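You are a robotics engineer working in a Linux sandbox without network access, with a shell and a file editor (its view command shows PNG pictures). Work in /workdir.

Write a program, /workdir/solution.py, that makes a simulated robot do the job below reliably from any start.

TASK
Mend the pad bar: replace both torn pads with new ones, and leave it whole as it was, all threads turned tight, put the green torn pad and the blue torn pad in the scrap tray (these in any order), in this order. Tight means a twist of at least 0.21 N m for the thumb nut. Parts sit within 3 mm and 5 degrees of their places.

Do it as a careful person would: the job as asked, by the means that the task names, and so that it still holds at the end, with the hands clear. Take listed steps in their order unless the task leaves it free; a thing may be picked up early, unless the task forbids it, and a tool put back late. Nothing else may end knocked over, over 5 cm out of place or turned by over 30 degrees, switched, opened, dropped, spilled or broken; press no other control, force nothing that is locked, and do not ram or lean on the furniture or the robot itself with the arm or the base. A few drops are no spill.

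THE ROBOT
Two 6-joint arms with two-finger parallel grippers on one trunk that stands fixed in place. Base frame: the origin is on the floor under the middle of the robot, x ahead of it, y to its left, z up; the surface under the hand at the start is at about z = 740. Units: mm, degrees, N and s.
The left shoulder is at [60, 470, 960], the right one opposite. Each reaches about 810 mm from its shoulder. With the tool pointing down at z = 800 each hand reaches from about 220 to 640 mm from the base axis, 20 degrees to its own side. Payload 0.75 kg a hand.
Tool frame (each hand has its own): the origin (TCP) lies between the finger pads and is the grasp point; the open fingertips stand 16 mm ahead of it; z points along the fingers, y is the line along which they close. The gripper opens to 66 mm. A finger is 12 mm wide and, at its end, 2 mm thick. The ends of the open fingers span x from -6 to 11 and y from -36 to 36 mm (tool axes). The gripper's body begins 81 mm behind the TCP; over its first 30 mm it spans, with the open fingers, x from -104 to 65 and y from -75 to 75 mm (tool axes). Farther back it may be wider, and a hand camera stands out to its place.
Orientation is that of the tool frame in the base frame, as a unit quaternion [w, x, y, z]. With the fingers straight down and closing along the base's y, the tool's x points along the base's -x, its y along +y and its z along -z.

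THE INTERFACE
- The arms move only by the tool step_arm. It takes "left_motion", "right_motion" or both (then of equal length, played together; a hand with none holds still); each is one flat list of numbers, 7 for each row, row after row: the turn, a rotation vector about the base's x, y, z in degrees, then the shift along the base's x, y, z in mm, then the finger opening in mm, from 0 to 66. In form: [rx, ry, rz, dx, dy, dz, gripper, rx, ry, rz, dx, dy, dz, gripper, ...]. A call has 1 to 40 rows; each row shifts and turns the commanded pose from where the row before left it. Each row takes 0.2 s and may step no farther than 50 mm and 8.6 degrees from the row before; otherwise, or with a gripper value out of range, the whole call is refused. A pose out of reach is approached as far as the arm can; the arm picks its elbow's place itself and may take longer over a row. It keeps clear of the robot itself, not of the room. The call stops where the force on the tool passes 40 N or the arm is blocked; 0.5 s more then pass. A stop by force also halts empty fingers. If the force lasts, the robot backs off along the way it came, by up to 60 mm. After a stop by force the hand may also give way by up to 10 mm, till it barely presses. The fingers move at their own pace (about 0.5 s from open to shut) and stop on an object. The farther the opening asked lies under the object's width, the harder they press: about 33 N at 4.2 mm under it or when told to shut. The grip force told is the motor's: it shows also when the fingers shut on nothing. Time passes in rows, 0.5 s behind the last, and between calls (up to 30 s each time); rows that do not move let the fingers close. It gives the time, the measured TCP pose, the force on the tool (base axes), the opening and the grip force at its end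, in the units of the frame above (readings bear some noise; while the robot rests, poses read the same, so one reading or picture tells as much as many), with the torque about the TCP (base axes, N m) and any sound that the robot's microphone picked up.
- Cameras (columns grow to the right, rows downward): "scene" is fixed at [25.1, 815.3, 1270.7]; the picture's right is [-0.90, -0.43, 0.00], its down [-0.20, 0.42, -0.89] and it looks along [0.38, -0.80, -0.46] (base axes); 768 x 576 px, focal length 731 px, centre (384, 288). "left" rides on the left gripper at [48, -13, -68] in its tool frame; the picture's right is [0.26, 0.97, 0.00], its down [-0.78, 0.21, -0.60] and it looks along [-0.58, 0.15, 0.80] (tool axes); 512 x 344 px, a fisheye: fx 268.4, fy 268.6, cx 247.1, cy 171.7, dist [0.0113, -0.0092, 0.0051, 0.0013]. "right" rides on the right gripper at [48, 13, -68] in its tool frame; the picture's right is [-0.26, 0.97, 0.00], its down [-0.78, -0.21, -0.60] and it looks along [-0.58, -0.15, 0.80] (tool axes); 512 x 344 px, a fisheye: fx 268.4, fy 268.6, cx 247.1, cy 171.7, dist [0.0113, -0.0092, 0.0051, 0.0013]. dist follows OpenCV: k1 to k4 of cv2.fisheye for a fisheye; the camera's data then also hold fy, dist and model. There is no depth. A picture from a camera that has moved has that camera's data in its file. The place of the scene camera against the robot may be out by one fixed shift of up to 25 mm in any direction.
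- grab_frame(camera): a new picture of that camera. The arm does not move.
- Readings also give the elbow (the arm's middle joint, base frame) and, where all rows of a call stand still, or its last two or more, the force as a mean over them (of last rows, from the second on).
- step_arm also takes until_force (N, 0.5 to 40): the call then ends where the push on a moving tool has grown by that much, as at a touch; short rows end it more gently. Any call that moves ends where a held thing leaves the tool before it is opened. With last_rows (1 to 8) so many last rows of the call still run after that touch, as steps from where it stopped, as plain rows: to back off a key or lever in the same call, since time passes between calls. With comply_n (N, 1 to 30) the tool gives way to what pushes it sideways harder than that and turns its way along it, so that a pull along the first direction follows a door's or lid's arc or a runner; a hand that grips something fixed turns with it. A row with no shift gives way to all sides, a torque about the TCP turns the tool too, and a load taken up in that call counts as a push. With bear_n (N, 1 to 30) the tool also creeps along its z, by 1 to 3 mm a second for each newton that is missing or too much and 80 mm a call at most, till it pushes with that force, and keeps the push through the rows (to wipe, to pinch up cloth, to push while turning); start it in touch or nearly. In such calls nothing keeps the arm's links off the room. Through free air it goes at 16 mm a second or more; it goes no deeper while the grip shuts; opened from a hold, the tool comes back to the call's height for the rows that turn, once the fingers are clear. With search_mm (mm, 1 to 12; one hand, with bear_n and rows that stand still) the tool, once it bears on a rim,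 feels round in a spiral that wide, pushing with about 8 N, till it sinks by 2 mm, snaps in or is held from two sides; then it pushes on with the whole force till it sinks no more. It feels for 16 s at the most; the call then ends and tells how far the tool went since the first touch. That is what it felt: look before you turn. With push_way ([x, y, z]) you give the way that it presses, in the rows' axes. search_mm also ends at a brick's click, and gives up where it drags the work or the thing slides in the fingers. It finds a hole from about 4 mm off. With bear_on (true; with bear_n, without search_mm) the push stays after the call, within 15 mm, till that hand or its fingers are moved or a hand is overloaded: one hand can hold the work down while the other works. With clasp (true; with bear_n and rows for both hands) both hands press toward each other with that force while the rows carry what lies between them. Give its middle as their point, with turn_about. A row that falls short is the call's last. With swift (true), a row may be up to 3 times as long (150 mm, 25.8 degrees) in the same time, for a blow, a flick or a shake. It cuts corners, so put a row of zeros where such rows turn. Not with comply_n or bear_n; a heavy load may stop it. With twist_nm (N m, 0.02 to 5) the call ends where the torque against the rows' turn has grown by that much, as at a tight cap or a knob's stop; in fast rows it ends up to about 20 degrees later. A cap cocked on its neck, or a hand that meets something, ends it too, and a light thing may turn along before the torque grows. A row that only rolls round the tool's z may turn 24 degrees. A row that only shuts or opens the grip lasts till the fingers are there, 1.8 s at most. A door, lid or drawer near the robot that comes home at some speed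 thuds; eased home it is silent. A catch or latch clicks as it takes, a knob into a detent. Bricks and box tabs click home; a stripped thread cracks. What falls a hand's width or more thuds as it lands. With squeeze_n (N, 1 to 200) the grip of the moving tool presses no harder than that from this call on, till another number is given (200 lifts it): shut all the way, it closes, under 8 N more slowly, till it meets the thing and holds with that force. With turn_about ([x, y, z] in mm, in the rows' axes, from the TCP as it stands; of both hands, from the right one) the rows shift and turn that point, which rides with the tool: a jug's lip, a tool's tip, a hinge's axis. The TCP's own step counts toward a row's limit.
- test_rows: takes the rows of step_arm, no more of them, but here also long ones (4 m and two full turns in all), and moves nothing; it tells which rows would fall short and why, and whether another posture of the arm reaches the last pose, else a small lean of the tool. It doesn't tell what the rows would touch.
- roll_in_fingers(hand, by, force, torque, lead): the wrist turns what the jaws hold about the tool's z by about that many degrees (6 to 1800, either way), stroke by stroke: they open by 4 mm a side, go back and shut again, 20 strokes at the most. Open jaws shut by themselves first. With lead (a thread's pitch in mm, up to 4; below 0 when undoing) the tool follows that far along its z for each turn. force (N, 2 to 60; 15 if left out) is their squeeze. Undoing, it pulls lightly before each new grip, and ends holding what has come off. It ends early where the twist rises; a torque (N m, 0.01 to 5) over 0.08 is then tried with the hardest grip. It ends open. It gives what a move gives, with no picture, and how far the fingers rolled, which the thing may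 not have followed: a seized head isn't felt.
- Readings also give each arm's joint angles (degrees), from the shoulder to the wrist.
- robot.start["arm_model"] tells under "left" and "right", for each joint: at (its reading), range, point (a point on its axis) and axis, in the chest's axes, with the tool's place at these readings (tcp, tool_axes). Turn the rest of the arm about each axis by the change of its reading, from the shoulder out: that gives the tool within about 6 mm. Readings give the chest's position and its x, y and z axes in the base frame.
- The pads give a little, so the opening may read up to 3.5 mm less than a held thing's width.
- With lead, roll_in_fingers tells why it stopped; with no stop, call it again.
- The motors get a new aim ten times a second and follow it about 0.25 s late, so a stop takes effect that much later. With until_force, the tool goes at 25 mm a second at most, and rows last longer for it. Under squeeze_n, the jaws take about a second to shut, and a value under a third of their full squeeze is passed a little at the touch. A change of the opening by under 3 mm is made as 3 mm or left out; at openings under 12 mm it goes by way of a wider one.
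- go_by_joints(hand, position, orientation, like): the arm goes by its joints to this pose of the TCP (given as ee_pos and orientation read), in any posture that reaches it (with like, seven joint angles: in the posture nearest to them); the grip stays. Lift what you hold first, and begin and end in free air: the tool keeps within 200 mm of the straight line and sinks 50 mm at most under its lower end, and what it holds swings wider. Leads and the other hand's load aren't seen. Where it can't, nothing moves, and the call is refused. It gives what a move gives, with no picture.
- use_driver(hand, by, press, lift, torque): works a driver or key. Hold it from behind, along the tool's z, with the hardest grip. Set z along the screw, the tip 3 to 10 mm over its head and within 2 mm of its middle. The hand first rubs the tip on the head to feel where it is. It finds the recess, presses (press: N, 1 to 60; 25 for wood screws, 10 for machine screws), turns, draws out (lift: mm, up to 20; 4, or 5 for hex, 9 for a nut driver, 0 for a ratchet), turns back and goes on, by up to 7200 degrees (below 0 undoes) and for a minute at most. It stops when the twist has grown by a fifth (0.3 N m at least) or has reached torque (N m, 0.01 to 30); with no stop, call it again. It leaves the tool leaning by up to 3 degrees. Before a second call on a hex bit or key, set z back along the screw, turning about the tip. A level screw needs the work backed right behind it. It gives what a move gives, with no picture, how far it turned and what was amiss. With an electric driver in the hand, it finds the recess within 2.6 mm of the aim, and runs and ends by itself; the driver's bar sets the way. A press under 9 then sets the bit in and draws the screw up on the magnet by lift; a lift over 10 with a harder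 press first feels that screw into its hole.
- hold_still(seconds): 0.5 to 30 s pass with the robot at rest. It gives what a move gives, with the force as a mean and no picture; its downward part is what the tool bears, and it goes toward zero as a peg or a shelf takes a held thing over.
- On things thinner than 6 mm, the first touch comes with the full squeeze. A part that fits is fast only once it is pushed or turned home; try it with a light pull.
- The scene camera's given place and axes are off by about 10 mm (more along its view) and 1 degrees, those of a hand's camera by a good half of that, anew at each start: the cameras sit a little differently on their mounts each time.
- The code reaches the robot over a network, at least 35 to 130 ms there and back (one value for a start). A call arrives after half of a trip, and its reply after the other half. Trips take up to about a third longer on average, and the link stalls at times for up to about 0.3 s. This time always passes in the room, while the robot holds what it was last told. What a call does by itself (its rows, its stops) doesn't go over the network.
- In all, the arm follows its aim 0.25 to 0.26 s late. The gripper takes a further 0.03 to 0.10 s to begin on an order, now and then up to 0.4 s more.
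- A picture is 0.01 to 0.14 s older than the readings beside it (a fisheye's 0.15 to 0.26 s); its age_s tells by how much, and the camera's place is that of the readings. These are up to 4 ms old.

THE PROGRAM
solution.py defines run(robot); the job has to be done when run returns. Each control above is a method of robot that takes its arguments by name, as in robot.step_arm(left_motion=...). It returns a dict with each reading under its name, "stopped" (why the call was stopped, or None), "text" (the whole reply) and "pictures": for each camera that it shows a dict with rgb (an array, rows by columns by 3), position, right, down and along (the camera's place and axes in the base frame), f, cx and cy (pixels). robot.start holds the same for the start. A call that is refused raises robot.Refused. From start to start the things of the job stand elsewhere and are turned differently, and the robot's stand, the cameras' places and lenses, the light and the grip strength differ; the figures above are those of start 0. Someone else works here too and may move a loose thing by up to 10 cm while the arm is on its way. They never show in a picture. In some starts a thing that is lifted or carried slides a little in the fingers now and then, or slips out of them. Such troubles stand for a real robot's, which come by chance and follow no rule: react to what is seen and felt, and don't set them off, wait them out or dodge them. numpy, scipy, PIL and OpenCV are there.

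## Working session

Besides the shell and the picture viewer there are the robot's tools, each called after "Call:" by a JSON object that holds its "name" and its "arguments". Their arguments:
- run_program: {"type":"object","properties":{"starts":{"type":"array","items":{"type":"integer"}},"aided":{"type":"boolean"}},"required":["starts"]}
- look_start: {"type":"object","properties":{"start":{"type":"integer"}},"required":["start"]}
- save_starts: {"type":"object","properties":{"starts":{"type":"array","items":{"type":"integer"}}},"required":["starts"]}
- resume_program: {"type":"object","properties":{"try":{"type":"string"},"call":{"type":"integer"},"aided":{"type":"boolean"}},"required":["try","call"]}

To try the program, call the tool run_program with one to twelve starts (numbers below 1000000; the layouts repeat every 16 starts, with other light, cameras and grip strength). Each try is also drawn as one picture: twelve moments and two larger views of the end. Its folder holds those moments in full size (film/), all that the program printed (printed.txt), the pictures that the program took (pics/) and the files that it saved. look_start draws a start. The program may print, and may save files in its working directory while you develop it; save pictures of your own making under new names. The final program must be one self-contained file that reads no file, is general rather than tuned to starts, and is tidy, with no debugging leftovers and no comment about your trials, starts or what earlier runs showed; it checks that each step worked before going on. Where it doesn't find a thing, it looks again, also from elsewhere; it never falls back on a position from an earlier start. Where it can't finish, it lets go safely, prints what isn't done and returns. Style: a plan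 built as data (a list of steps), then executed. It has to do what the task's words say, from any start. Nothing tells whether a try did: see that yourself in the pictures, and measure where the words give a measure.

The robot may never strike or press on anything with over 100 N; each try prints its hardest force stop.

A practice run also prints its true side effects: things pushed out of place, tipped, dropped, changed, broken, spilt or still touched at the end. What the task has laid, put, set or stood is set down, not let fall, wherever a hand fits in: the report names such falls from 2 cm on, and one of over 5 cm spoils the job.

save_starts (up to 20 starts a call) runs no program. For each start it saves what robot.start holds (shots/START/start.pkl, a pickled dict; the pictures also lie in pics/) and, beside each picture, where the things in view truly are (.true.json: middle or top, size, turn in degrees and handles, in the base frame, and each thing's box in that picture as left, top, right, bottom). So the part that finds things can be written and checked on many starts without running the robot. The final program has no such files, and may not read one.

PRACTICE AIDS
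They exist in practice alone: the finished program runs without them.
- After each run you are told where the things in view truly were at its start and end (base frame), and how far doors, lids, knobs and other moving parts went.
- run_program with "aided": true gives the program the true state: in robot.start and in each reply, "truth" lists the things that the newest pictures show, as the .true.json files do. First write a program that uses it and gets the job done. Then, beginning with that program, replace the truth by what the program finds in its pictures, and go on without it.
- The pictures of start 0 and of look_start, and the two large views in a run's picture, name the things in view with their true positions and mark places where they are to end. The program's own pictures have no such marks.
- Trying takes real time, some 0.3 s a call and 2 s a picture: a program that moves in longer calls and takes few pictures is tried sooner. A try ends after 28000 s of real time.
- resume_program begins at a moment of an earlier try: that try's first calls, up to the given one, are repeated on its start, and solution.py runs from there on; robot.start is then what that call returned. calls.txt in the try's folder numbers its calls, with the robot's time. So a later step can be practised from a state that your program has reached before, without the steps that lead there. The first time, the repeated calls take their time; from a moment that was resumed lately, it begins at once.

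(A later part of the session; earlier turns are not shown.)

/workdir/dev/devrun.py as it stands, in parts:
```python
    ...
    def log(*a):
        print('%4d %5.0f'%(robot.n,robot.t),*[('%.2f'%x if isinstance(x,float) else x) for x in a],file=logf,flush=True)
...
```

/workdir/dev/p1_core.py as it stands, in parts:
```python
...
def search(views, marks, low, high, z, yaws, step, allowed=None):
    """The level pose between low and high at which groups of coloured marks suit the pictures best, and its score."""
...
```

```bash
cd /workdir; cat dev/p2_arm.py; cat dev/p6_run.py dev/p0_doc.py
```

```text
# ---------------------------------------------------------------- the arms

JOINTS = [0, 1, 3, 4, 5, 6]
# How many degrees each joint trails its command. A joint's lever is the mm by which a degree of it lifts the hand.
STICK = np.array([.27, .16, .5, .2, .14, .25])  # by friction
RUB = np.array([0, .07, 0, 0, 0, 0])            # by friction, for each mm of lever
SAG = np.array([0, .16, .07, 0, .04, 0])        # by the arm's weight, for each mm of lever
UNSURE = np.array([1, 1.5, 2.5, 1, 2, 1])       # at most, by what is learnt on the way
GIVE = .04                                      # by each newton of load, for each mm of lever

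# Variances of an arm's errors: six joint zeros, the fingers' frame on the wrist (6), droop with reach (2), the stand (3).
DOUBT = np.diag(np.array([3, 1.5, 1.8, 3, 3, 2.5, .8, .6, 1.2, .3, .3, .5, .15, .2, 20, 20, 2]) ** 2)

REACH = (225.0, 601.0)  # of the wrist from the shoulder
HAND = 199.7            # from the wrist to the TCP
STAND = (186.0, 858.0)  # how far forward and up the robot's stand keeps the hands away
OPEN = 66.0
# Three straight edges of the finger on the +y side, measured from its inner face.
FINGER_EDGES = np.array([[(-1.04, -.08, 16), (8.77, -.08, 16)], [(-23.2, 6.11, -45), (-1.04, -.08, 16)],
                         [(8.77, 1.92, 16), (16.98, 19.88, -25)]])
FINGER_HULLS = [
    [(9.2, -.3, 16.5), (-1.6, -.3, 16.5), (9.2, 2.5, 16.5), (-1.6, 2.5, 16.5), (-34, 8, -75), (18.5, 23, -30),
     (12, 8, -75), (-20, 40, -75)],
    grid((0, 25), (13, 45), (-75, -31))]
FINGERS = {side: [Solid(np.array(h) * (1, side, 1)) for h in FINGER_HULLS] for side in (1, -1)}
FINGER_POINTS = np.vstack([np.linspace(a, b, 12) for a, b in (
    ((8.8, 0, 16), (14, 6, -45)), ((-1, 0, 16), (-23, 6, -45)), ((4, 2, 16), (0, 28, -45)),
    ((8.8, 2, 16), (21, 28, -45)), ((-1, 2, 16), (-23, 28, -45)))] + [grid((10, 23), (30, 45), [-33])])
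BODY_POINTS = np.vstack([grid((-35, -5, 25), np.linspace(-72, 72, 7), [-81]), grid((38, 50, 62), (-25, 0, 25), [-60]),
                         grid(np.linspace(-104, 65, 9), np.linspace(-75, 75, 7), [-110]),
                         grid((-135, 70), (-75, 0, 75), (-120, -150))])


def hand_points(T, opening):
    fingers = [(FINGER_POINTS + Y * opening / 2) * (1, side, 1) for side in (1, -1)]
    return apply(T, np.vstack(fingers + [BODY_POINTS]))


class Shot(View):
    """A picture from a hand's camera, whose pose follows what is learnt about the arm afterwards."""

    def __init__(self, arm):
        super().__init__(arm.robot.grab_frame(camera=arm.side)["pictures"][arm.side])
        self.arm, self.q, self.width = arm, arm.q, arm.width
        self.update()

    def update(self, D=np.eye(4)):
        self.hand = D @ self.arm.true_pose(self.q)
        self.T = self.hand @ self.arm.mount
        return self

    def fingers(self):
        return [b for side in (1, -1) for b in placed(FINGERS[side], self.hand @ shift(y=side * self.width / 2))]

    def held(self):
        return self.arm.load.bodies(self.hand @ self.arm.hold, self.arm.hold) if self.arm.load else []


class Arm:
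    """One arm: its kinematics, what the camera has taught about its errors, and moves that allow for friction.

    Poses passed in and out are true poses of the fingers, not those that the motors read.
    """

    def __init__(self, robot, side):
        self.robot, self.side = robot, side
        start = robot.start
        model, chest = start["arm_model"][side], np.round(start["chest position"])
        self.q0 = np.array(model["at"])[JOINTS]
        self.limits = np.array(model["range"])[JOINTS]
        self.points = np.array(model["point"])[JOINTS] + chest
        self.axes = np.array(model["axis"])[JOINTS]
        self.axes /= norm(self.axes, axis=1, keepdims=True)
        self.home = pose(Rotation.from_matrix(np.array(model["tool_axes"]).T).as_matrix(), model["tcp"] + chest)
        self.outward = np.sign(self.points[1, 1])
        self.errors, self.doubt = np.zeros(17), DOUBT
        self.read(start)
        self.q_seen = self.q
        self.mount = inv(self.forward(self.q)) @ View(start["pictures"][side]).T
        self.command = pose(DOWN, self.forward(self.q)[:3, 3] + (1, 0, 8))
        self.lag = np.zeros(6)  # the part of each joint's trail that is learnt on the way
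        self.opening = OPEN
        self.rested = True
        self.load = None                # the thing in the fingers
        self.pinched = 0.0              # their opening when they took it
        self.hold = self.caught = None  # its pose in them: as last seen, and as it was gripped or has slid to

    # ---- kinematics

    def forward(self, q, jacobian=False):
        T, axes, points = np.eye(4), [], []
        for axis, point, turn in zip(self.axes, self.points, q - self.q0):
            axes.append(T[:3, :3] @ axis)
            points.append(apply(T, point))
            R = rot(axis * turn)
            T = T @ pose(R, point - R @ point)
        T = T @ self.home
        if not jacobian:
            return T
        return T, np.vstack([np.radians(np.cross(axes, T[:3, 3] - points)).T, np.transpose(axes)])

    def true_pose(self, q, errors=None):
        e = self.errors if errors is None else errors
        reach = norm(self.forward(q)[:2, 3] - self.points[1, :2]) / 100 - 4.5
        q = q + e[:6] + np.r_[0, e[12:14] * reach, 0, 0, 0]
        return shift(*e[14:]) @ self.forward(q) @ pose(rot(e[9:12]), e[6:9])

    def solve(self, T, q, model=None):
        """Joint readings near q that put the fingers at T, or None."""
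        scale = np.array([1, 1, 1, 3, 3, 3])
        for _ in range(30):
            miss = gap((model or self.true_pose)(q), T) * scale
            if abs(miss).max() < .01:
                return q
            J = self.forward(q + (0 if model else self.errors[:6]), True)[1] * scale[:, None]
            step = np.linalg.solve(J.T @ J + 1e-3 * np.eye(6), J.T @ miss)
            q = q + step * min(1, 20 / abs(step).max())
        return None

    @property
    def shoulder(self):
        return self.points[1] + self.errors[14:]

    def span(self, T):
        """From the shoulder to the wrist."""
        return T[:3, 3] - HAND * T[:3, 2] - self.shoulder

    def reaches(self, T):
        span = self.span(T)
        return norm(span[:2]) > REACH[0] and norm(span) < REACH[1]

    def posture(self, T):
        """Joint readings for T that keep away from the limits, or None."""
        if not self.reaches(T):
            return None
        swing = -self.outward * heading(self.span(T))
        q = self.solve(T, np.array([swing, 25, 75, 0, 75, swing + self.outward * (heading(T[:3, 1]) - 90)]))
        if q is None:
            return None
        q[5] = wrap(q[5])
        free = (q > self.limits[:, 0] + 4).all() and (q < self.limits[:, 1] - 4).all()
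        points = hand_points(self.forward(q), OPEN)
        barred = ((points[:, 0] < STAND[0]) & (points[:, 2] < STAND[1])).any()
        return q if free and q[4] > 18 and not barred else None

    def within_reach(self, T):
        """T, moved level toward the shoulder or away from it as far as needed."""
        span = self.span(T)
        far = norm(span[:2])
        fit = np.clip(far, REACH[0] + 1, np.sqrt((REACH[1] - 1) ** 2 - span[2] ** 2))
        return shift(*span[:2] * (fit / far - 1)) @ T

    @property
    def T(self):
        return self.true_pose(self.q)

    @property
    def p(self):
        return self.T[:3, 3]

    def extent(self, T):
        """Points on the hand and its load, with the hand at T."""
        points = hand_points(T, self.width)
        return np.vstack([points, apply(T @ self.hold, self.load.kind.cloud)]) if self.load else points

    def bottom(self):
        """The height of the load's lowest point."""
        return apply(self.T @ self.hold, self.load.kind.points)[:, 2].min()

    def read(self, reply):
        q = np.array(reply[self.side + "_joint angles"])[JOINTS]
        T, J = self.forward(q, True)
        J, miss = J[:3] / .04, (reply[self.side + "_ee_pos"] - T[:3, 3]) / .04
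        self.q = q + np.linalg.solve(J.T @ J + np.eye(6) / .03 ** 2, J.T @ miss)
        self.width = reply[self.side + "_width"]
        self.force = np.array(reply[self.side + "_force"])
        self.torque = np.dot(reply[self.side + "_moment"], -T[:3, 2])

    # ---- camera and calibration

    def look(self):
        if not self.rested:
            self.rest()
        view = Shot(self)
        view.mask(view.fingers() + view.held())
        return view

    def calibrate_camera(self):
        """Finds how the camera sits against the fingers, from their edges at several openings."""
        shots = []
        for opening in (20, 42, OPEN):
            self.grip(opening)
            view = self.look()
            view.T = self.mount
            shots.append((view, self.width))
        t = np.linspace(.12, .9, 12)[:, None]

        def edges(D):
            for (view, width), side in product(shots, (1, -1)):
                for a, b in (FINGER_EDGES + Y * width / 2) * (1, side, 1):
                    points = apply(D, a + (b - a) * t)
                    along = side * (view.pixel(points + 1e-3 * (b - a)) - view.pixel(points))
                    n = along[:, ::-1] * (1, -1) / norm(along, axis=1, keepdims=True)
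                    yield view, points, n, np.full(len(t), COLOUR["black"]), np.full(len(t), COLOUR["table"])

        fit = Fit(edges, self.mount[:3, 3], [6, 6, 6, .5, .5, .5], (40, 30, 20, 10, 5, 3, 3))
        self.note("camera", fit.share, fit.x)
        if fit.share > .7:
            self.mount = inv(fit.D) @ self.mount
        return fit.share > .7

    def realign(self, D):
        """Takes it that all that was reckoned so far truly lies moved by the level motion D."""
        self.errors[14:16] += (apply(D, self.shoulder) - self.shoulder)[:2]
        self.errors[0] -= self.outward * heading(D[:3, 0])

    def localise(self, view, landmarks, others, spans=(10, 5, 3), guess=np.eye(4)):
        """Refines the arm's errors from a picture of landmarks, starting with the hand moved by guess; gives whether it could."""
        travel = min(abs(view.q - self.q_seen).max(), 60) / 60
        self.doubt = self.doubt + np.diag(np.r_[[.04, .04, .06, .08, .08, .08], [.15] * 3, [0] * 8] ** 2) * travel
        self.q_seen, T = view.q, view.update().hand
        H = np.column_stack([gap(T, self.true_pose(view.q, self.errors + e)) * 100 for e in np.eye(17) * .01])
        spread = H @ self.doubt @ H.T
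        loose = 2 * spread + np.diag(np.array([1.5, 1.5, 1.5, .6, .6, .6]) ** 2)
        fit = fit_bodies([view.update(guess)], landmarks, others, view.hand[:3, 3], loose, spans)
        view.update()
        self.note("    localise", self.side, fit.found, fit.share, fit.x)
        if fit.found < 40 or fit.share < .45:
            return False
        noise = inv(fit.info * .3 + inv(loose) * .01) + np.diag(np.array([.15, .15, .2, .08, .08, .08]) ** 2)
        seen = gap(T, guess @ T) - np.linalg.solve(fit.info + inv(loose) * .01, (fit.info + inv(loose)) @ fit.x)
        gain = self.doubt @ H.T @ inv(spread + noise)
        self.errors = self.errors + gain @ seen
        self.doubt = self.doubt - gain @ H @ self.doubt
        view.update()
        return True

    # ---- motion

    def aim(self, q, way=0, press=0.0):
        """The command that takes the joints to q, each moving its way, and presses down there with so many newtons."""
        lever = self.forward(q, True)[1][2]
        borne = (self.load.kind.weight if self.load else 0) - press
        return self.forward(q + self.lag + lever * (SAG + GIVE * borne) + way * (STICK + RUB * abs(lever)))

    def send(self, commands, opening=None):
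        """Plays commanded poses, a row or more each."""
        self.opening, self.rested = self.opening if opening is None else opening, False
        rows, last = [], self.command
        for T in commands:
            step = gap(last, T)
            spin = norm(np.cross(step[3:], last[:3, 2])) + norm(step[:3]) < 1e-3
            n = int(max(norm(step[:3]) / 45, norm(step[3:]) / (23.9 if spin else 8.4))) + 1
            rows += [[*step[3:] / n, *step[:3] / n, self.opening]] * n
            last = T
        for i in range(0, len(rows), 40):
            try:
                reply = self.robot.step_arm(**{self.side + "_motion": np.ravel(rows[i:i + 40]).tolist()})
            except self.robot.Refused as refusal:
                self.command = self.forward(self.q)
                raise Trouble(f"the {self.side} arm refused: {refusal}") from None
            self.read(reply)
            if reply["stopped"]:
                self.command = self.forward(self.q)
                raise Stopped(f"the {self.side} arm stopped: {reply['stopped'].split(': ', 1)[-1].split(';')[0]}")
        self.command = last

    def rest(self):
        """Sets the command where no joint is urged either way, so that the arm neither creeps nor presses."""
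        self.send([self.aim(self.q)])
        self.rested = True

    def settle(self):
        """Rests in free air by an absolute command: rows are relative, and their sum strays from what is reckoned."""
        self.lag = self.lag * .6
        T = self.aim(self.q)
        try:
            self.read(self.robot.go_by_joints(
                hand=self.side, position=T[:3, 3].tolist(), like=np.insert(self.q, 2, 0).tolist(),
                orientation=np.roll(Rotation.from_matrix(T[:3, :3]).as_quat(), 1).tolist()))
        except self.robot.Refused as refusal:
            self.note("REFUSED", refusal)
            return
        self.command, self.rested = T, True

    def grip(self, opening):
        self.send([self.aim(self.q)] + [self.aim(self.q)] * 2, opening)

    def follow(self, postures, free=True, press=0.0):
        """Goes through the postures, one to a row. In free air it learns from where it comes to rest."""
        commands, last, way, run = [], self.q.copy(), np.zeros(6), np.zeros(6)
        for q in postures:
            step = (q - last) * (abs(q - last) > .06)
            run = run * (step * way >= 0) + abs(step)
            way, last = np.where(step == 0, way, np.sign(step)), last + step
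            commands.append(self.aim(q, way, press))
        self.send(commands)
        if free:
            self.lag = np.clip(self.lag + .35 * np.clip(q - self.q, -1, 1) * (run > .3), -UNSURE, UNSURE)

    def postures(self, poses):
        path = [self.q]
        for T in poses:
            q = self.solve(T, path[-1])
            if q is None or (q < self.limits[:, 0]).any() or (q > self.limits[:, 1]).any():
                raise Trouble(f"the {self.side} arm cannot reach {T[:3, 3].round()}")
            path.append(q)
        return path[1:]

    def line(self, T, pace):
        start = self.T
        step = gap(start, T)
        n = int(max(norm(step[:3]) / pace, norm(step[3:]) / 7.5)) + 1
        return self.postures([twist(step * k / n, start[:3, 3]) @ start for k in range(1, n + 1)])

    def move(self, T, pace=15.0, **options):
        """Goes straight to T, pace mm to a row."""
        self.follow(self.line(T, pace), **options)

    def approach(self, T, within=1.0, tries=3, pace=8.0):
        """Comes down on T with a run-up for every joint, which is the only way they stop where they should."""
        for _ in range(tries):
            miss = gap(self.T, T)
            if norm(miss[:3] * (1, 1, .5)) < within and norm(miss[3:]) < .7 * within:
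                return
            path = self.line(shift(z=6) @ T, pace)
            goal = self.solve(T, path[-1])
            run = goal - path[-1]
            run = np.where(run < -.01, -1, 1) * np.maximum(abs(run), .4)
            self.follow(path[:-1] + [goal - run * k for k in (1, 1, .75, .5, .25, 0)])

    def roll(self, by):
        """Turns the last joint alone; above 0 is anticlockwise from above."""
        n = int(abs(by) / 23) + 1
        self.send([self.command @ yawed(-by * k / n) for k in range(1, n + 1)])




def run(robot):
    job = Job(robot)
    for done, step in enumerate(PLAN):
        if not perform(job, step):
            for action in (job.let_go, job.let_go, job.withdraw):
                with suppress(Trouble):
                    action()
            print("Not done:", ", ".join(" ".join(left) for left in PLAN[done:]))
            return
    print("The pad bar is mended and the torn pads are in the scrap tray.")
"""Mends the pad bar: takes it apart, replaces the two torn pads, puts it together tight and scraps the torn pads.

The arms are soft and their readings are off by millimetres and degrees, so all is measured with the hand cameras:
models of the things are fitted to the edges in each picture, and the bar, which is fixed to the table, is the
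landmark by which each arm's errors are learnt. The plan is the list PLAN at the end of the file.
"""
```

```bash
cd /workdir; cat dev/p3_model.py; cat dev/devrun.py; cat dev/tq.py dev/ls.py dev/rep.py
```

```text
# ---------------------------------------------------------------- the things (origins under their middles)

TABLE_Z = 740.0
BASE_TOP, PLATE_SEAT, SPACER_SEAT, NUT_SEAT, STUD_TOP = 20.0, 32.0, 40.0, 64.0, 76.0
THREAD, FREE, TURNS = 7.5, 2130.0, 2350.0  # from tight to free: a nut's rise, its least and its usual turn
STUD_Y = {"left": 142.0, "right": -142.0}
SLOT_Y = {"green": 96.0, "red": 32.0, "white": -32.0, "blue": -96.0}
DOME = [(18.8, 12), (18.6, 19.1), (17.6, 25.2), (15.8, 31.2), (13.55, 36.3), (10.65, 40.3), (7.85, 43.7), (4.75, 45.7), (.1, 46.4)]
BOTH = (-1, 1)


@dataclass(eq=False)
class Kind:
    solids: list
    marks: list                   # groups of (colour, points) by which it is found
    period: float = 360           # the range of turns that can be told apart, or in which it stands
    berth: float = 8              # the room that hands keep from it
    pinch: tuple = (3.5, 12, 0)   # x and z of the point between the fingers that takes it, and its height on it
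    grips: tuple = ()             # the hand's turns against it
    opening: float = OPEN
    width: tuple = (0, 0)         # what the opening may read when it is held
    entry: float = 0              # how far above its seat in the bar it first meets a rim
    play: float = 0               # how far off it may be there and still go in
    slack: float = 0              # how far above its seat it may seem to be when it is in
    weight: float = 0
    squash: float = 0             # the share by which it gets narrower between the fingers
    toppled: list = None          # its solids as they show when it has toppled, if they differ
    tips: tuple = ()              # the tilts at which it comes to rest when it topples
    flips: bool = False           # it is the same upside down

    def __post_init__(self):
        self.points = np.vstack([solid.points for solid in self.solids])
        self.radius = norm(self.points[:, :2], axis=1).max()
        low, high = self.points.min(0), self.points.max(0)
        self.height, self.grain = high[2], np.clip(self.radius / 12, 1.5, 6)
        self.squeezed = [[solid.scaled(1 - self.squash * axis) for solid in self.solids] for axis in (X, Y)]
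        self.cloud = grid(*(np.linspace(a, b, int((b - a) / 15) + 2) for a, b in zip(low, high)))

    def skin(self, rng):
        """About a hundred points just under its surface, by colour."""
        points, skin = rng.uniform(self.cloud[0], self.cloud[-1], (3000, 3)), {}
        for solid in self.toppled or self.solids:
            colour = COLOUR["black"] if solid.tint == "any" else solid.colour
            skin[colour] = skin.get(colour, False) | (abs(solid.distance(points) + 2) < 1)
        return {colour: points[under][:120 // len(skin)] for colour, under in skin.items() if under.sum() > 20}

    def grasp(self, yaw, lean):
        """The hand's pose against the thing."""
        x, z, height = self.pinch
        return shift(z=height) @ yawed(yaw) @ pose(rot(Y * lean) @ DOWN) @ shift(-x, 0, -z)

    def nearest(self, T, like):
        """Of the poses in which it looks as at T, the one that is most upright and turned most like another."""
        if self.flips:
            T = max(T, T @ pose(DOWN, Z * self.height), key=lambda flip: flip[2, 2] + .1 * flip[:3, 2] @ like[:3, 2])
        R = T[:3, :3].T @ like[:3, :3]
        turn = np.degrees(np.arctan2(R[1, 0] - R[0, 1], R[0, 0] + R[1, 1]))
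        return T @ yawed(turn - wrap(turn, self.period) if self.period else turn)

    def tipped(self, T):
        """The poses in which it can lie tipped over, with its middle about that of T."""
        at, middle = shift(*apply(T, Z * self.height / 2)), shift(z=-self.height / 2)
        for tip, yaw in product(self.tips, range(0, 180 if self.flips else 360, 30)):
            lie = at @ yawed(yaw) @ pose(rot(Y * tip)) @ middle
            low = apply(lie, self.points)[:, 2].min() - TABLE_Z
            yield shift(z=-low * (low < 9)) @ lie

    def yaws(self, step):
        return np.arange(-self.period / 2, self.period / 2 or 1, step)


def around(x, y, z):
    return np.vstack([grid((-x, x), (-.7 * y, 0, .7 * y), [z]), grid((-.7 * x, 0, .7 * x), (-y, y), [z])])


def pad(colour, torn=False):
    solids = [box((-23.9, 23.9), (-23.9, 23.9), (0, 12), "wood"), lathe(DOME, colour)]
    if torn:
        solids = [solids[0], lathe(DOME[:4], colour), lathe(DOME[3:], "any", traced=False)]
    marks = [(colour, ring(15, 16, 8)), ("black" if torn else colour, ring(4, 41, 6)),
             ("wood", grid((-20, 20), (-20, 20), [12])), ("table", around(31, 31, 6))]
    return Kind(solids, marks, 90, pinch=(3.5, 12, 7.5), grips=(0, 90, 180, 270), width=(41, 50), entry=4, play=.7,
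                slack=1.1, weight=.4, squash=.032, tips=(90, 114))


BASE = Kind(
    [box((-46.85, 33.05), (-160.8, 160.8), (19.9, 20), "metal"),
     box((-46.85, 33.05), (-160.8, 160.8), (-20, 19.8), "table", traced=False)]
    + [box((-44.3, -33.2), (y - 20.1, y + 20.1), (20.1, 20.2), colour, traced=colour != "white") for colour, y in SLOT_Y.items()]
    + [box((-11.4, 11.4), (s * 160.8, s * 181), (3.1, 3.2), "metal") for s in BOTH]
    + [box((-27.5, 27.5), (y + s * 24.7, y + s * 27.5), (20, 23), "metal", traced=False)
       for y in SLOT_Y.values() for s in BOTH]
    + [lathe([(4, 20), (4, 75), (3, 76)], at=(0, y), sides=12) for y in STUD_Y.values()],
    [("red", np.vstack([ring(9, 80, 4, (0, y)) for y in STUD_Y.values()] + [ring(8, 50, 4, (0, SLOT_Y["red"]))])),
     ("white", ring(8, 50, 4, (0, SLOT_Y["white"]))), ("black", grid((-19, 19), (-125, -64, 0, 64, 125), [40])),
     ("table", grid((-68, 52), (-140, -70, 0, 70, 140), [20]))],
    berth=1.5)
PLATE = Kind(
    [box((-26.9, 26.9), (-158, 158), (0, 8), "black", bores=[(y, 19.9) for y in SLOT_Y.values()])],
    [("black", grid((-17, 0, 17), (-150, -128, -64, 0, 64, 128, 150), [8])),
     ("table", grid((-8, 8), SLOT_Y.values(), [4])), ("table", around(38, 168, 4))],
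    180, 3, (3.5, 12, 5), (90, 270), OPEN, (50, 57), STUD_TOP - PLATE_SEAT, 1.2, 2, .9, flips=True)
SPACER = Kind(
    [lathe([(9, 23.9), (9, 24)], "chrome"), lathe([(5, 24.1), (5, 24.2)], "any"), lathe([(9, 0), (9, 23.8)], "table", traced=False)],
    [("chrome", ring(7, 24, 10)), ("table", ring(13, 24, 10))],
    0, 4, (3.5, 12, 10), tuple(range(0, 360, 30)), 36, (13, 20), STUD_TOP - SPACER_SEAT, 2, 5, .3,
    toppled=[lathe([(8.4, .3), (8.4, 23.7)], "chrome")], tips=(90,), flips=True)
KNOB = [lathe([(13.8, 8), (13.8, 18.7)], "red"), lathe([(4.15, 19.6), (4.15, 19.7)], "any")] + [
    lathe([(5, 8), (5, 18.7)], "red", 11 * rot(Z * a)[:2, 0], 12) for a in range(30, 390, 60)]
NUT = Kind(
    KNOB + [lathe([(7, 0), (7, 8)])],
    [("red", ring(9, 17, 8)), ("red", apply(yawed(30), ring(14.3, 19, 6))), ("table", ring(23, 14, 10))],
    60, 4, (.7, 5.8, 13.8), tuple(range(30, 390, 60)), 44, (24, 33), STUD_TOP - NUT_SEAT - THREAD, 1.3, 1.1, .1,
    toppled=KNOB + [lathe([(7.5, 0), (7.5, 8)], "wood")], tips=(41, 90))
TRAY = Kind(
    [box((-82, 82), (-57, 57), (0, 1), "yellow", traced=False)]
    + [box((s * 82, s * 85), (-50, 50), (0, 30), "yellow") for s in BOTH]
    + [box((-75, 75), (s * 57, s * 60), (0, 30), "yellow") for s in BOTH]
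    + [Solid([(s * x, t * y, z) for x, y in ((75, 60), (72, 57), (82, 47), (85, 50), (82, 57)) for z in (0, 30)],
             "yellow", False) for s in BOTH for t in BOTH],
    [("yellow", around(78, 53, 30)), ("table", around(96, 71, 26))],
    180, 4)
TRAY_FLOOR = 4.0
LEAFLET = Kind(
    [Solid([(x, y, z) for x, z in ((-96, 0), (57, 265), (96, 0)) for y in (-210, 210)], "white")],
    [("white", np.vstack([grid([-96 + z * 153 / 265], np.linspace(-200, 200, 11), [z]) for z in (8, 70, 140)])),
     ("table", grid([-106], np.linspace(-200, 200, 9), [0])), ("table", grid((-90, -70), (-222, 222), [0]))],
    period=100, berth=15)


# Where a thing can be. In the bar it is at its seat or right over it; of a lost one, only its last pose is known.
IN_BAR, ON_TABLE, IN_TRAY, ASTRAY, LOST = "in the bar", "on the table", "in the tray", "astray", "lost"


class Thing:
    def __init__(self, name, kind, seat=None):
        self.name, self.kind, self.seat = name, kind, seat
        self.T, self.place = None, LOST
        self.firm = False  # it sits at its seat and its pose is sure, so it serves as a landmark
        self.undone = 0.0  # the degrees by which a nut on its stud is short of tight

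    def put(self, T, place):
        self.T, self.place, self.firm = T, place, False

    @property
    def middle(self):
        return apply(self.T, Z * self.kind.height / 2)

    def bodies(self, T=None, hold=None):
        T = self.T if T is None else T
        solids = self.kind.solids if hold is None else self.kind.squeezed[int(abs(hold[1, 1]) > .7)]
        return placed(self.kind.toppled if self.kind.toppled and tilt(T) > 35 else solids, T)


def all_things():
    things = [Thing("bar", BASE, shift()), Thing("plate", PLATE, shift(z=PLATE_SEAT)),
              Thing("tray", TRAY), Thing("leaflet", LEAFLET)]
    for side, y in STUD_Y.items():
        things += [Thing(f"{side} spacer", SPACER, shift(0, y, SPACER_SEAT)), Thing(f"{side} nut", NUT, shift(0, y, NUT_SEAT))]
    for colour, y in SLOT_Y.items():
        seat = shift(0, y, BASE_TOP)
        if colour in ("green", "blue"):
            things += [Thing(f"torn {colour} pad", pad(colour, True), seat), Thing(f"new {colour} pad", pad(colour), seat)]
        else:
            things.append(Thing(f"{colour} pad", pad(colour), seat))
    return {thing.name: thing for thing in things}


import os, json, traceback
def state_of(job,n,step):
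    arms=[{**{k:v for k,v in a.__dict__.items() if k not in('robot','load')},'load':a.load and a.load.name} for a in job.arms]
    things={k:{x:y for x,y in t.__dict__.items() if x not in('kind','seat')} for k,t in job.things.items()}
    return dict(arms=arms,things=things,floor=job.bench.floor,kept=job.bench.kept,out=[a.side for a in job.out],n=n,step=step)
def restore(robot,st):
    job=Job.__new__(Job); job.arms=[]
    for d in st['arms']:
        a=Arm.__new__(Arm); a.__dict__.update(d); a.robot=robot; a.__dict__.setdefault('pinched',5); job.arms.append(a)
        if a.lag.ndim==2: a.lag=a.lag[:,0]+(a.lag[:,1]-SAG)*np.array([0,-8,-4.7,0,0,0])
    job.bench=Bench(job.arms); job.things=job.bench.things; job.bench.floor=st['floor']; job.bench.kept=st.get('kept',0)
    job.sweeps=0
    for k,d in st['things'].items():
        t=job.things[k]; t.__dict__.update(d)
        if 'place' not in d: t.place=LOST if t.T is None or t.lost else ON_TABLE if t.T[2,3]<742 else IN_BAR if t.T[2,3]>755 or t.kind is BASE else IN_TRAY
    job.things['bar'].place=LOST if job.things['bar'].T is None else IN_BAR
    for a in job.arms: a.load=a.load and job.things[a.load]
    job.out=[a for a in job.arms if a.side in st['out']]
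    return job
def run(robot):
    cfg=json.load(open('/workdir/dev/cfg.json'))
    robot=Spy(robot); logf=open('log.txt','w'); shots=[]
    def log(*a):
        print('%4d %5.0f'%(robot.n,robot.t),*[('%.2f'%x if isinstance(x,float) else x) for x in a],file=logf,flush=True)
    def jnote(s,*a):
        log(*a)
        if a[0]=='screw' and a[1]<400 and cfg.get('yaw'):
            arm=job.out[0]; tr=robot.r.grab_frame(camera=arm.side).get('truth') or []
            ts=[t for t in tr if t['name']=='thumb nut' and norm(np.array(t['centre'][:2])-arm.p[:2])<70]
            log('YAW',ts and ts[0]['yaw'],'hand %.0f'%heading(arm.T[:3,1]))
    Arm.note=Job.note=jnote
    if cfg.get('yaw'): PLAN[19:19]=[('screw','right nut'),('screw','right nut'),('screw','left nut')]
    Bench.note=lambda s,w,t,score,fit: log('   ',w,t.name,'%.2f'%score,*((fit.found,'%.2f'%fit.share,fit.x) if fit else ()))
    look=Arm.look
    def look2(arm):
        v=look(arm); k=len(shots); shots.append(robot.n)
        pickle.dump(dict(pic=robot.picture,truth=robot.truth,side=arm.side,state=state_of(job,robot.n,i)),open(f'shot{robot.n:04d}.pkl','wb')); return v
    Arm.look=look2
    if cfg.get('resume') and robot.start.get('t',0)>0:
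        import glob
        sts=[pickle.load(open(f,'rb')) for g in cfg['resume'].split() for f in glob.glob('/workdir/runs/'+g+'.pkl')]; sts=[s.get('state',s) for s in sts]
        st=min(sts,key=lambda s:sum(abs(a['q']-np.array(robot.start[a['side']+'_joint angles'])[JOINTS]).sum() for a in s['arms'])); job=restore(robot,st); robot.n=st['n']; first=st['step']
    else: job=Job(robot); first=0
    t0=time.time(); i=first
    if cfg.get('slip'):
        srng=np.random.default_rng(int(abs(robot.start['left_ee_pos'][0])*100)+cfg.get('seed',0)); send=Arm.send
        due={k:sorted(srng.integers(0,v[1],v[0])) for k,v in cfg['slip'].items()}; cnt={k:0 for k in due}
        def send2(arm,commands,opening=None):
            k=arm.load and next((k for k in due if k in arm.load.name),None)
            if k and opening is None and len(commands)>1 and arm.width>3:
                cnt[k]+=len(commands)
                if due[k] and cnt[k]>due[k][0]:
                    n=max(len(commands)-(cnt[k]-due[k].pop(0))+1,1); due[k]=[x+60 for x in due[k]]; send(arm,commands[:n]); log('SLIP',arm.load.name,(inv(job.bench.bar.T)@arm.T@arm.hold)[:3,3])
                    send(arm,[arm.command]*2,min(arm.width+10,66)); send(arm,[arm.command]*3,0); raise Stopped('injected slip')
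            send(arm,commands,opening)
        Arm.send=send2
    if cfg.get('exec'): exec(open(cfg['exec']).read(),{**globals(),**locals()}); return
    for i in range(first,min(cfg.get('last',99),len(PLAN))):
        pickle.dump(state_of(job,robot.n,i),open(f'step{i}.pkl','wb')); log('=====',i,*PLAN[i])
        try:
            if 'perform' in globals():
                if not perform(job,PLAN[i]): print('FAILED',i,PLAN[i],robot.n); break
            else: getattr(job,PLAN[i][0])(*[job.things[n] for n in PLAN[i][1:]])
        except Exception as e:
            log(traceback.format_exc()); print('FAILED',i,PLAN[i],robot.n,repr(e)); break
    else: i+=1; pickle.dump(state_of(job,robot.n,i),open(f'step{i}.pkl','wb'))
    import resource; print('steps',i,'real %.0f s'%(time.time()-t0),'cpu %.0f'%time.process_time(),'MB',resource.getrusage(0).ru_maxrss//1000)
import glob,re,sys,numpy as np
np.set_printoptions(precision=2,linewidth=200)
for d in sorted(sum((glob.glob('/workdir/runs/'+r) for r in sys.argv[1].split()),[])):
    steps={}; s=None
    for l in open(d+'/log.txt'):
        if '=====' in l: s=int(l.split()[3])
        if ' screw ' in l and '=====' not in l:
            m=re.match(r' *\d+ +\d+ screw (\S+) (\S+) \[.*?\] \[(.*)\]',l); steps.setdefault(s,[]).append((float(m[1]),float(m[2]),np.array(m[3].split(),float)))
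    out=[]
    for s in (16,17,18):
        if s not in steps: continue
        r=steps[s]; early=np.concatenate([x[2] for x in r[:-1] if x[0]>260] or [[0]]); early=early[early!=0]; base=np.median(early) if len(early) else np.nan
        t=r[-1][2]; t=t[t!=0]
        out.append((f'b{base:.2f} u{r[-1][0]:3.0f} ' if s<18 else '')+' '.join('%02d'%(100*x) for x in t[-7:])+(' SLIP' if t[-1]<.55 else ''))
    print(d[-12:].replace('_start','/'),' | '.join(f'{o:36s}' for o in out))
# rise of the hand between pinch and any later moment of the stroke, while the nut is not yet caught
import glob,re,sys,numpy as np
np.set_printoptions(precision=1,suppress=True,linewidth=220)
arr=lambda l:np.array(re.search(r'\[([^\]]*)\]',l)[1].split(),float)
for f in sorted(glob.glob(f'/workdir/runs/{sys.argv[1]}*/log.txt')):
    S={}; 
    for l in open(f):
        if '=====' in l: s=int(l.split()[3])
        if ' pinched ' in l: S.setdefault(s,[]).append([arr(l)])
        if ' turned ' in l: S[s][-1].append(arr(l))
    for s in (3,14):
        R=[np.array(r) for r in S.get(s,[]) if len(r)>1]; R=R[:8] if s==14 else R[-8:]
        print(f.split('/')[-2][-3:],s,len(S[s]),'pinch z',np.array([r[0,2] for r in R]),'rise',np.array([(r[1:,2]-r[0,2]).max() for r in R]),'lat %.1f'%max(np.hypot(*r[:,:2].T).max() for r in R))
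import sys,glob,re
for d in sorted(glob.glob('/workdir/runs/'+sys.argv[1]+'*')):
    L=open(d+'/log.txt').read().split('\n'); step=''; out=[]; ins=0
    for l in L:
        if '=====' in l: step=l.split('=====')[1].strip()
        if ' insert ' in l: ins+=1
        if 'TROUBLE' in l or 'Error' in l: out.append(f"  [{l.split()[0]}] {step}: {l.split('TROUBLE')[-1].strip()[:90]}")
    print(d.split('/')[-1],'last:',step,'calls',[l for l in L if l[:5].strip().isdigit()][-1].split()[:2],'inserts',ins); 
    if out: print('\n'.join(out[:int(sys.argv[2]) if len(sys.argv)>2 else 6]))
```

```bash
cd /workdir; python3 - <<'E'
import glob,re,numpy as np
np.set_printoptions(precision=1,suppress=True,linewidth=220)
arr=lambda l:np.array(re.search(r'\[([^\]]*)\]',l)[1].split(),float)
for f in sorted(glob.glob('runs/057*/log.txt')):
    S={}
    for l in open(f):
        if '=====' in l: s=int(l.split()[3])
        if ' pinched ' in l: S.setdefault(s,[]).append([arr(l)])
        if ' turned ' in l: S[s][-1].append(arr(l))
    print(f)
    for s in sorted(S):
        R=[np.array(r) for r in S[s] if len(r)>1]
        d=[np.hypot(*(r[1:]-r[0])[:,:2].T).max() for r in R]
        print('  ',s,len(R),'max drift but last 3: %.1f'%max(d[:-3] or [0]),'last',np.array(d[-3:]))
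E
grep -n -A60 '===== 18' runs/057_start162/log.txt | cut -c1-150 | head -80
```

```text
runs/057_start161/log.txt
   1 8 max drift but last 3: 1.4 last [0.4 0.3 0.5]
   3 8 max drift but last 3: 1.6 last [2.  0.4 3.2]
   14 6 max drift but last 3: 3.0 last [0.7 0.6 0.3]
   16 9 max drift but last 3: 2.1 last [0.9 2.7 0.8]
   17 4 max drift but last 3: 0.6 last [2.  2.7 2.3]
   18 2 max drift but last 3: 0.0 last [0.2 0.7]
   19 2 max drift but last 3: 0.0 last [0.5 1.3]
runs/057_start162/log.txt
   1 8 max drift but last 3: 2.0 last [1.5 0.6 0.3]
   3 8 max drift but last 3: 1.1 last [1.5 0.4 0.2]
   14 6 max drift but last 3: 1.7 last [1.3 1.2 1.1]
   16 9 max drift but last 3: 1.2 last [2.3 1.1 5.7]
   17 5 max drift but last 3: 1.2 last [1.6 0.3 1.4]
   18 4 max drift but last 3: 0.9 last [19.5  4.4  2. ]
   19 2 max drift but last 3: 0.0 last [0.4 0.7]
runs/057_start163/log.txt
   1 8 max drift but last 3: 1.5 last [0.4 0.2 0.2]
   3 37 max drift but last 3: 1.4 last [0.1 0.7 0.6]
   14 27 max drift but last 3: 1.8 last [1.1 0.2 1.5]
   16 10 max drift but last 3: 4.1 last [1.  0.3 1.3]
   17 12 max drift but last 3: 1.2 last [0.3 1.  0.8]
   18 2 max drift but last 3: 0.0 last [0.3 0.7]
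   19 2 max drift but last 3: 0.0 last [1.4 1. ]
runs/057_start168/log.txt
   1 8 max drift but last 3: 2.3 last [0.7 1.8 1.7]
   3 37 max drift but last 3: 2.1 last [0.5 1.1 1.5]
   14 27 max drift but last 3: 2.5 last [0.3 0.2 0.3]
   16 9 max drift but last 3: 1.9 last [0.8 1.5 0.6]
   17 12 max drift but last 3: 2.5 last [1.  0.5 0.5]
   18 2 max drift but last 3: 0.0 last [0.5 5.4]
   19 2 max drift but last 3: 0.0 last [1.3 0.2]
runs/057_start170/log.txt
   1 8 max drift but last 3: 1.9 last [0.7 0.5 1.2]
   3 37 max drift but last 3: 2.2 last [1.5 0.8 1. ]
   14 27 max drift but last 3: 1.5 last [1.2 2.  0.5]
   16 10 max drift but last 3: 3.6 last [1.  1.6 0.6]
   17 14 max drift but last 3: 2.0 last [1.7 2.6 1.5]
   18 2 max drift but last 3: 0.0 last [1.4 1.7]
   19 7 max drift but last 3: 2.5 last [5.3 1.8 1.2]
runs/057_start173/log.txt
   1 8 max drift but last 3: 1.6 last [1.5 2.4 1. ]
   3 36 max drift but last 3: 2.6 last [0.6 0.3 0.2]
   14 27 max drift but last 3: 2.4 last [0.5 0.5 0.3]
   16 9 max drift but last 3: 3.0 last [2. 1. 2.]
   17 12 max drift but last 3: 1.7 last [0.9 1.6 1.2]
   18 2 max drift but last 3: 0.0 last [0.2 7.6]
   19 2 max drift but last 3: 0.0 last [1.1 0.6]
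runs/057_start179/log.txt
   1 8 max drift but last 3: 0.7 last [1.  0.8 0.5]
   3 37 max drift but last 3: 1.9 last [0.4 0.6 0.8]
   14 27 max drift but last 3: 1.8 last [1.  1.2 0.4]
   16 9 max drift but last 3: 2.0 last [2.6 1.7 0.1]
   17 12 max drift but last 3: 1.4 last [0.2 0.8 0.3]
   18 2 max drift but last 3: 0.0 last [0.4 0.3]
   19 2 max drift but last 3: 0.0 last [2.4 1. ]
runs/057_start184/log.txt
   1 8 max drift but last 3: 2.0 last [0.7 0.5 0.7]
   3 37 max drift but last 3: 2.3 last [0.9 0.8 0.9]
   14 27 max drift but last 3: 3.1 last [1.  1.6 0.4]
   16 9 max drift but last 3: 4.1 last [0.4 1.5 1.8]
   17 12 max drift but last 3: 1.4 last [0.7 0.3 1.1]
   18 2 max drift but last 3: 0.0 last [0.3 5.6]
   19 2 max drift but last 3: 0.0 last [0.9 1.2]
runs/057_start186/log.txt
   1 8 max drift but last 3: 1.8 last [1.  0.9 0.5]
   3 37 max drift but last 3: 1.5 last [1.7 1.  1.4]
   14 27 max drift but last 3: 2.1 last [0.9 0.8 0.7]
   16 9 max drift but last 3: 2.1 last [0.5 1.5 1.9]
   17 13 max drift but last 3: 2.1 last [2.1 3.4 0.8]
   18 2 max drift but last 3: 0.0 last [1.6 1.6]
   19 4 max drift but last 3: 0.5 last [1.2 1.5 1.2]
runs/057_start202/log.txt
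   1 8 max drift but last 3: 0.7 last [0.4 0.8 1.3]
   3 37 max drift but last 3: 3.2 last [0.7 0.9 1.3]
   14 27 max drift but last 3: 1.4 last [0.6 0.5 0.5]
   16 10 max drift but last 3: 2.2 last [2.  2.8 2.2]
   17 15 max drift but last 3: 1.3 last [1.9 0.9 1.1]
   18 2 max drift but last 3: 0.0 last [3.3 1.4]
   19 4 max drift but last 3: 1.0 last [1.1 0.5 0.7]
717: 899  1286 ===== 18 screw left nut
718- 904  1300     localise left 134 0.84 [ 1.53  0.76 -1.01  0.15  0.94 -0.04]
719- 904  1300     refit left nut 0.00 70 0.99 [-0.48  0.47 -0.88 -0.45 -0.22  0.25]
720- 904  1300 seat left nut [-0.54  0.4  -0.88] 0.51
721- 908  1307 pinched [-0.7   0.23 -0.85]
722- 909  1308    turned [-0.97 -0.62 -0.84]
723- 909  1308 screw 0 29.20 [-0.87  0.07 17.76] [0.67]
724- 909  1308 YAW 42.00 hand 173
725- 912  1311 pinched [-0.69 -1.09 -0.74]
726- 913  1312    turned [-0.6  -4.22 -0.54]
727- 914  1313    turned [-0.93 -5.74 -0.53]
728- 915  1314    turned [-1.4  -7.3  -0.43]
729- 916  1315    turned [ -5.73 -11.12  -0.6 ]
730- 917  1316    turned [-15.1  -14.22  -0.77]
731- 918  1318 TROUBLE the left arm stopped: the held thing left the tool
732- 925  1327     localise left 143 0.86 [ 0.95  0.67 -0.77 -0.05  0.9  -0.01]
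733- 925  1327     refit left nut 0.00 66 0.99 [-1.01  0.12 -0.23 -0.88 -0.77 -1.02]
734- 925  1327 seat left nut [-0.82 -0.09 -0.23] 1.17
735- 929  1335 pinched [-0.13  1.19 -1.75]
736- 930  1336    turned [ 2.54  4.69 -1.46]
737- 930  1336 screw 0 29.10 [ 2.95  5.25 17.14] [0.71]
738- 930  1336 YAW 74.00 hand 146
739- 934  1341 pinched [-1.07  0.21 -1.74]
740- 935  1342    turned [-0.82  1.62 -1.9 ]
741- 936  1343    turned [-0.66  1.88 -1.91]
742- 937  1344    turned [-0.41  2.05 -1.91]
743- 937  1344 screw 0 29.10 [-0.35  2.75 16.69] [0.42 0.34 0.69]
744- 937  1344 YAW 74.00 hand 177
745- 942  1348     localise left 137 0.82 [ 0.99  0.32 -0.74  0.01  0.91  0.09]
746- 942  1348     refit left nut 0.00 62 0.90 [ -0.96   0.17  -0.78  -0.2   -0.47 -10.33]
747- 942  1348 seat left nut [-0.85  0.11 -0.78] 0.51
748- 942  1348 ===== 19 screw right nut
749- 948  1365     localise right 299 0.88 [-0.4  -0.37 -0.3  -0.28  0.13 -0.13]
750- 948  1365     refit right nut 0.00 69 0.92 [ -0.12  -0.13  -1.02   0.22  -0.34 -14.09]
751- 948  1365 seat right nut [-0.66 -0.08 -1.02] 0.40
752- 952  1373 pinched [-0.22 -0.11  0.84]
753- 953  1374    turned [0.14 0.1  0.83]
754- 953  1374 screw 0 29.20 [-0.56  0.21 19.43] [0.66]
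755- 953  1374 YAW 71.00 hand -97
756- 956  1377 pinched [ 0.3  -0.14  3.25]
757- 957  1378    turned [-0.36 -0.03  3.35]
758- 957  1378 screw 0 29.10 [-1.05  0.08 21.95] [0.65]
759- 957  1378 YAW 71.00 hand -95
760- 962  1382     localise right 456 0.89 [ 0.32  0.69  0.04 -0.17  0.14  0.02]
761- 962  1382     refit right nut 0.00 59 0.89 [ -0.78   0.08  -1.86  -0.12  -0.2  -10.07]
762- 962  1382 seat right nut [-0.74  0.04 -1.86] 0.23
```

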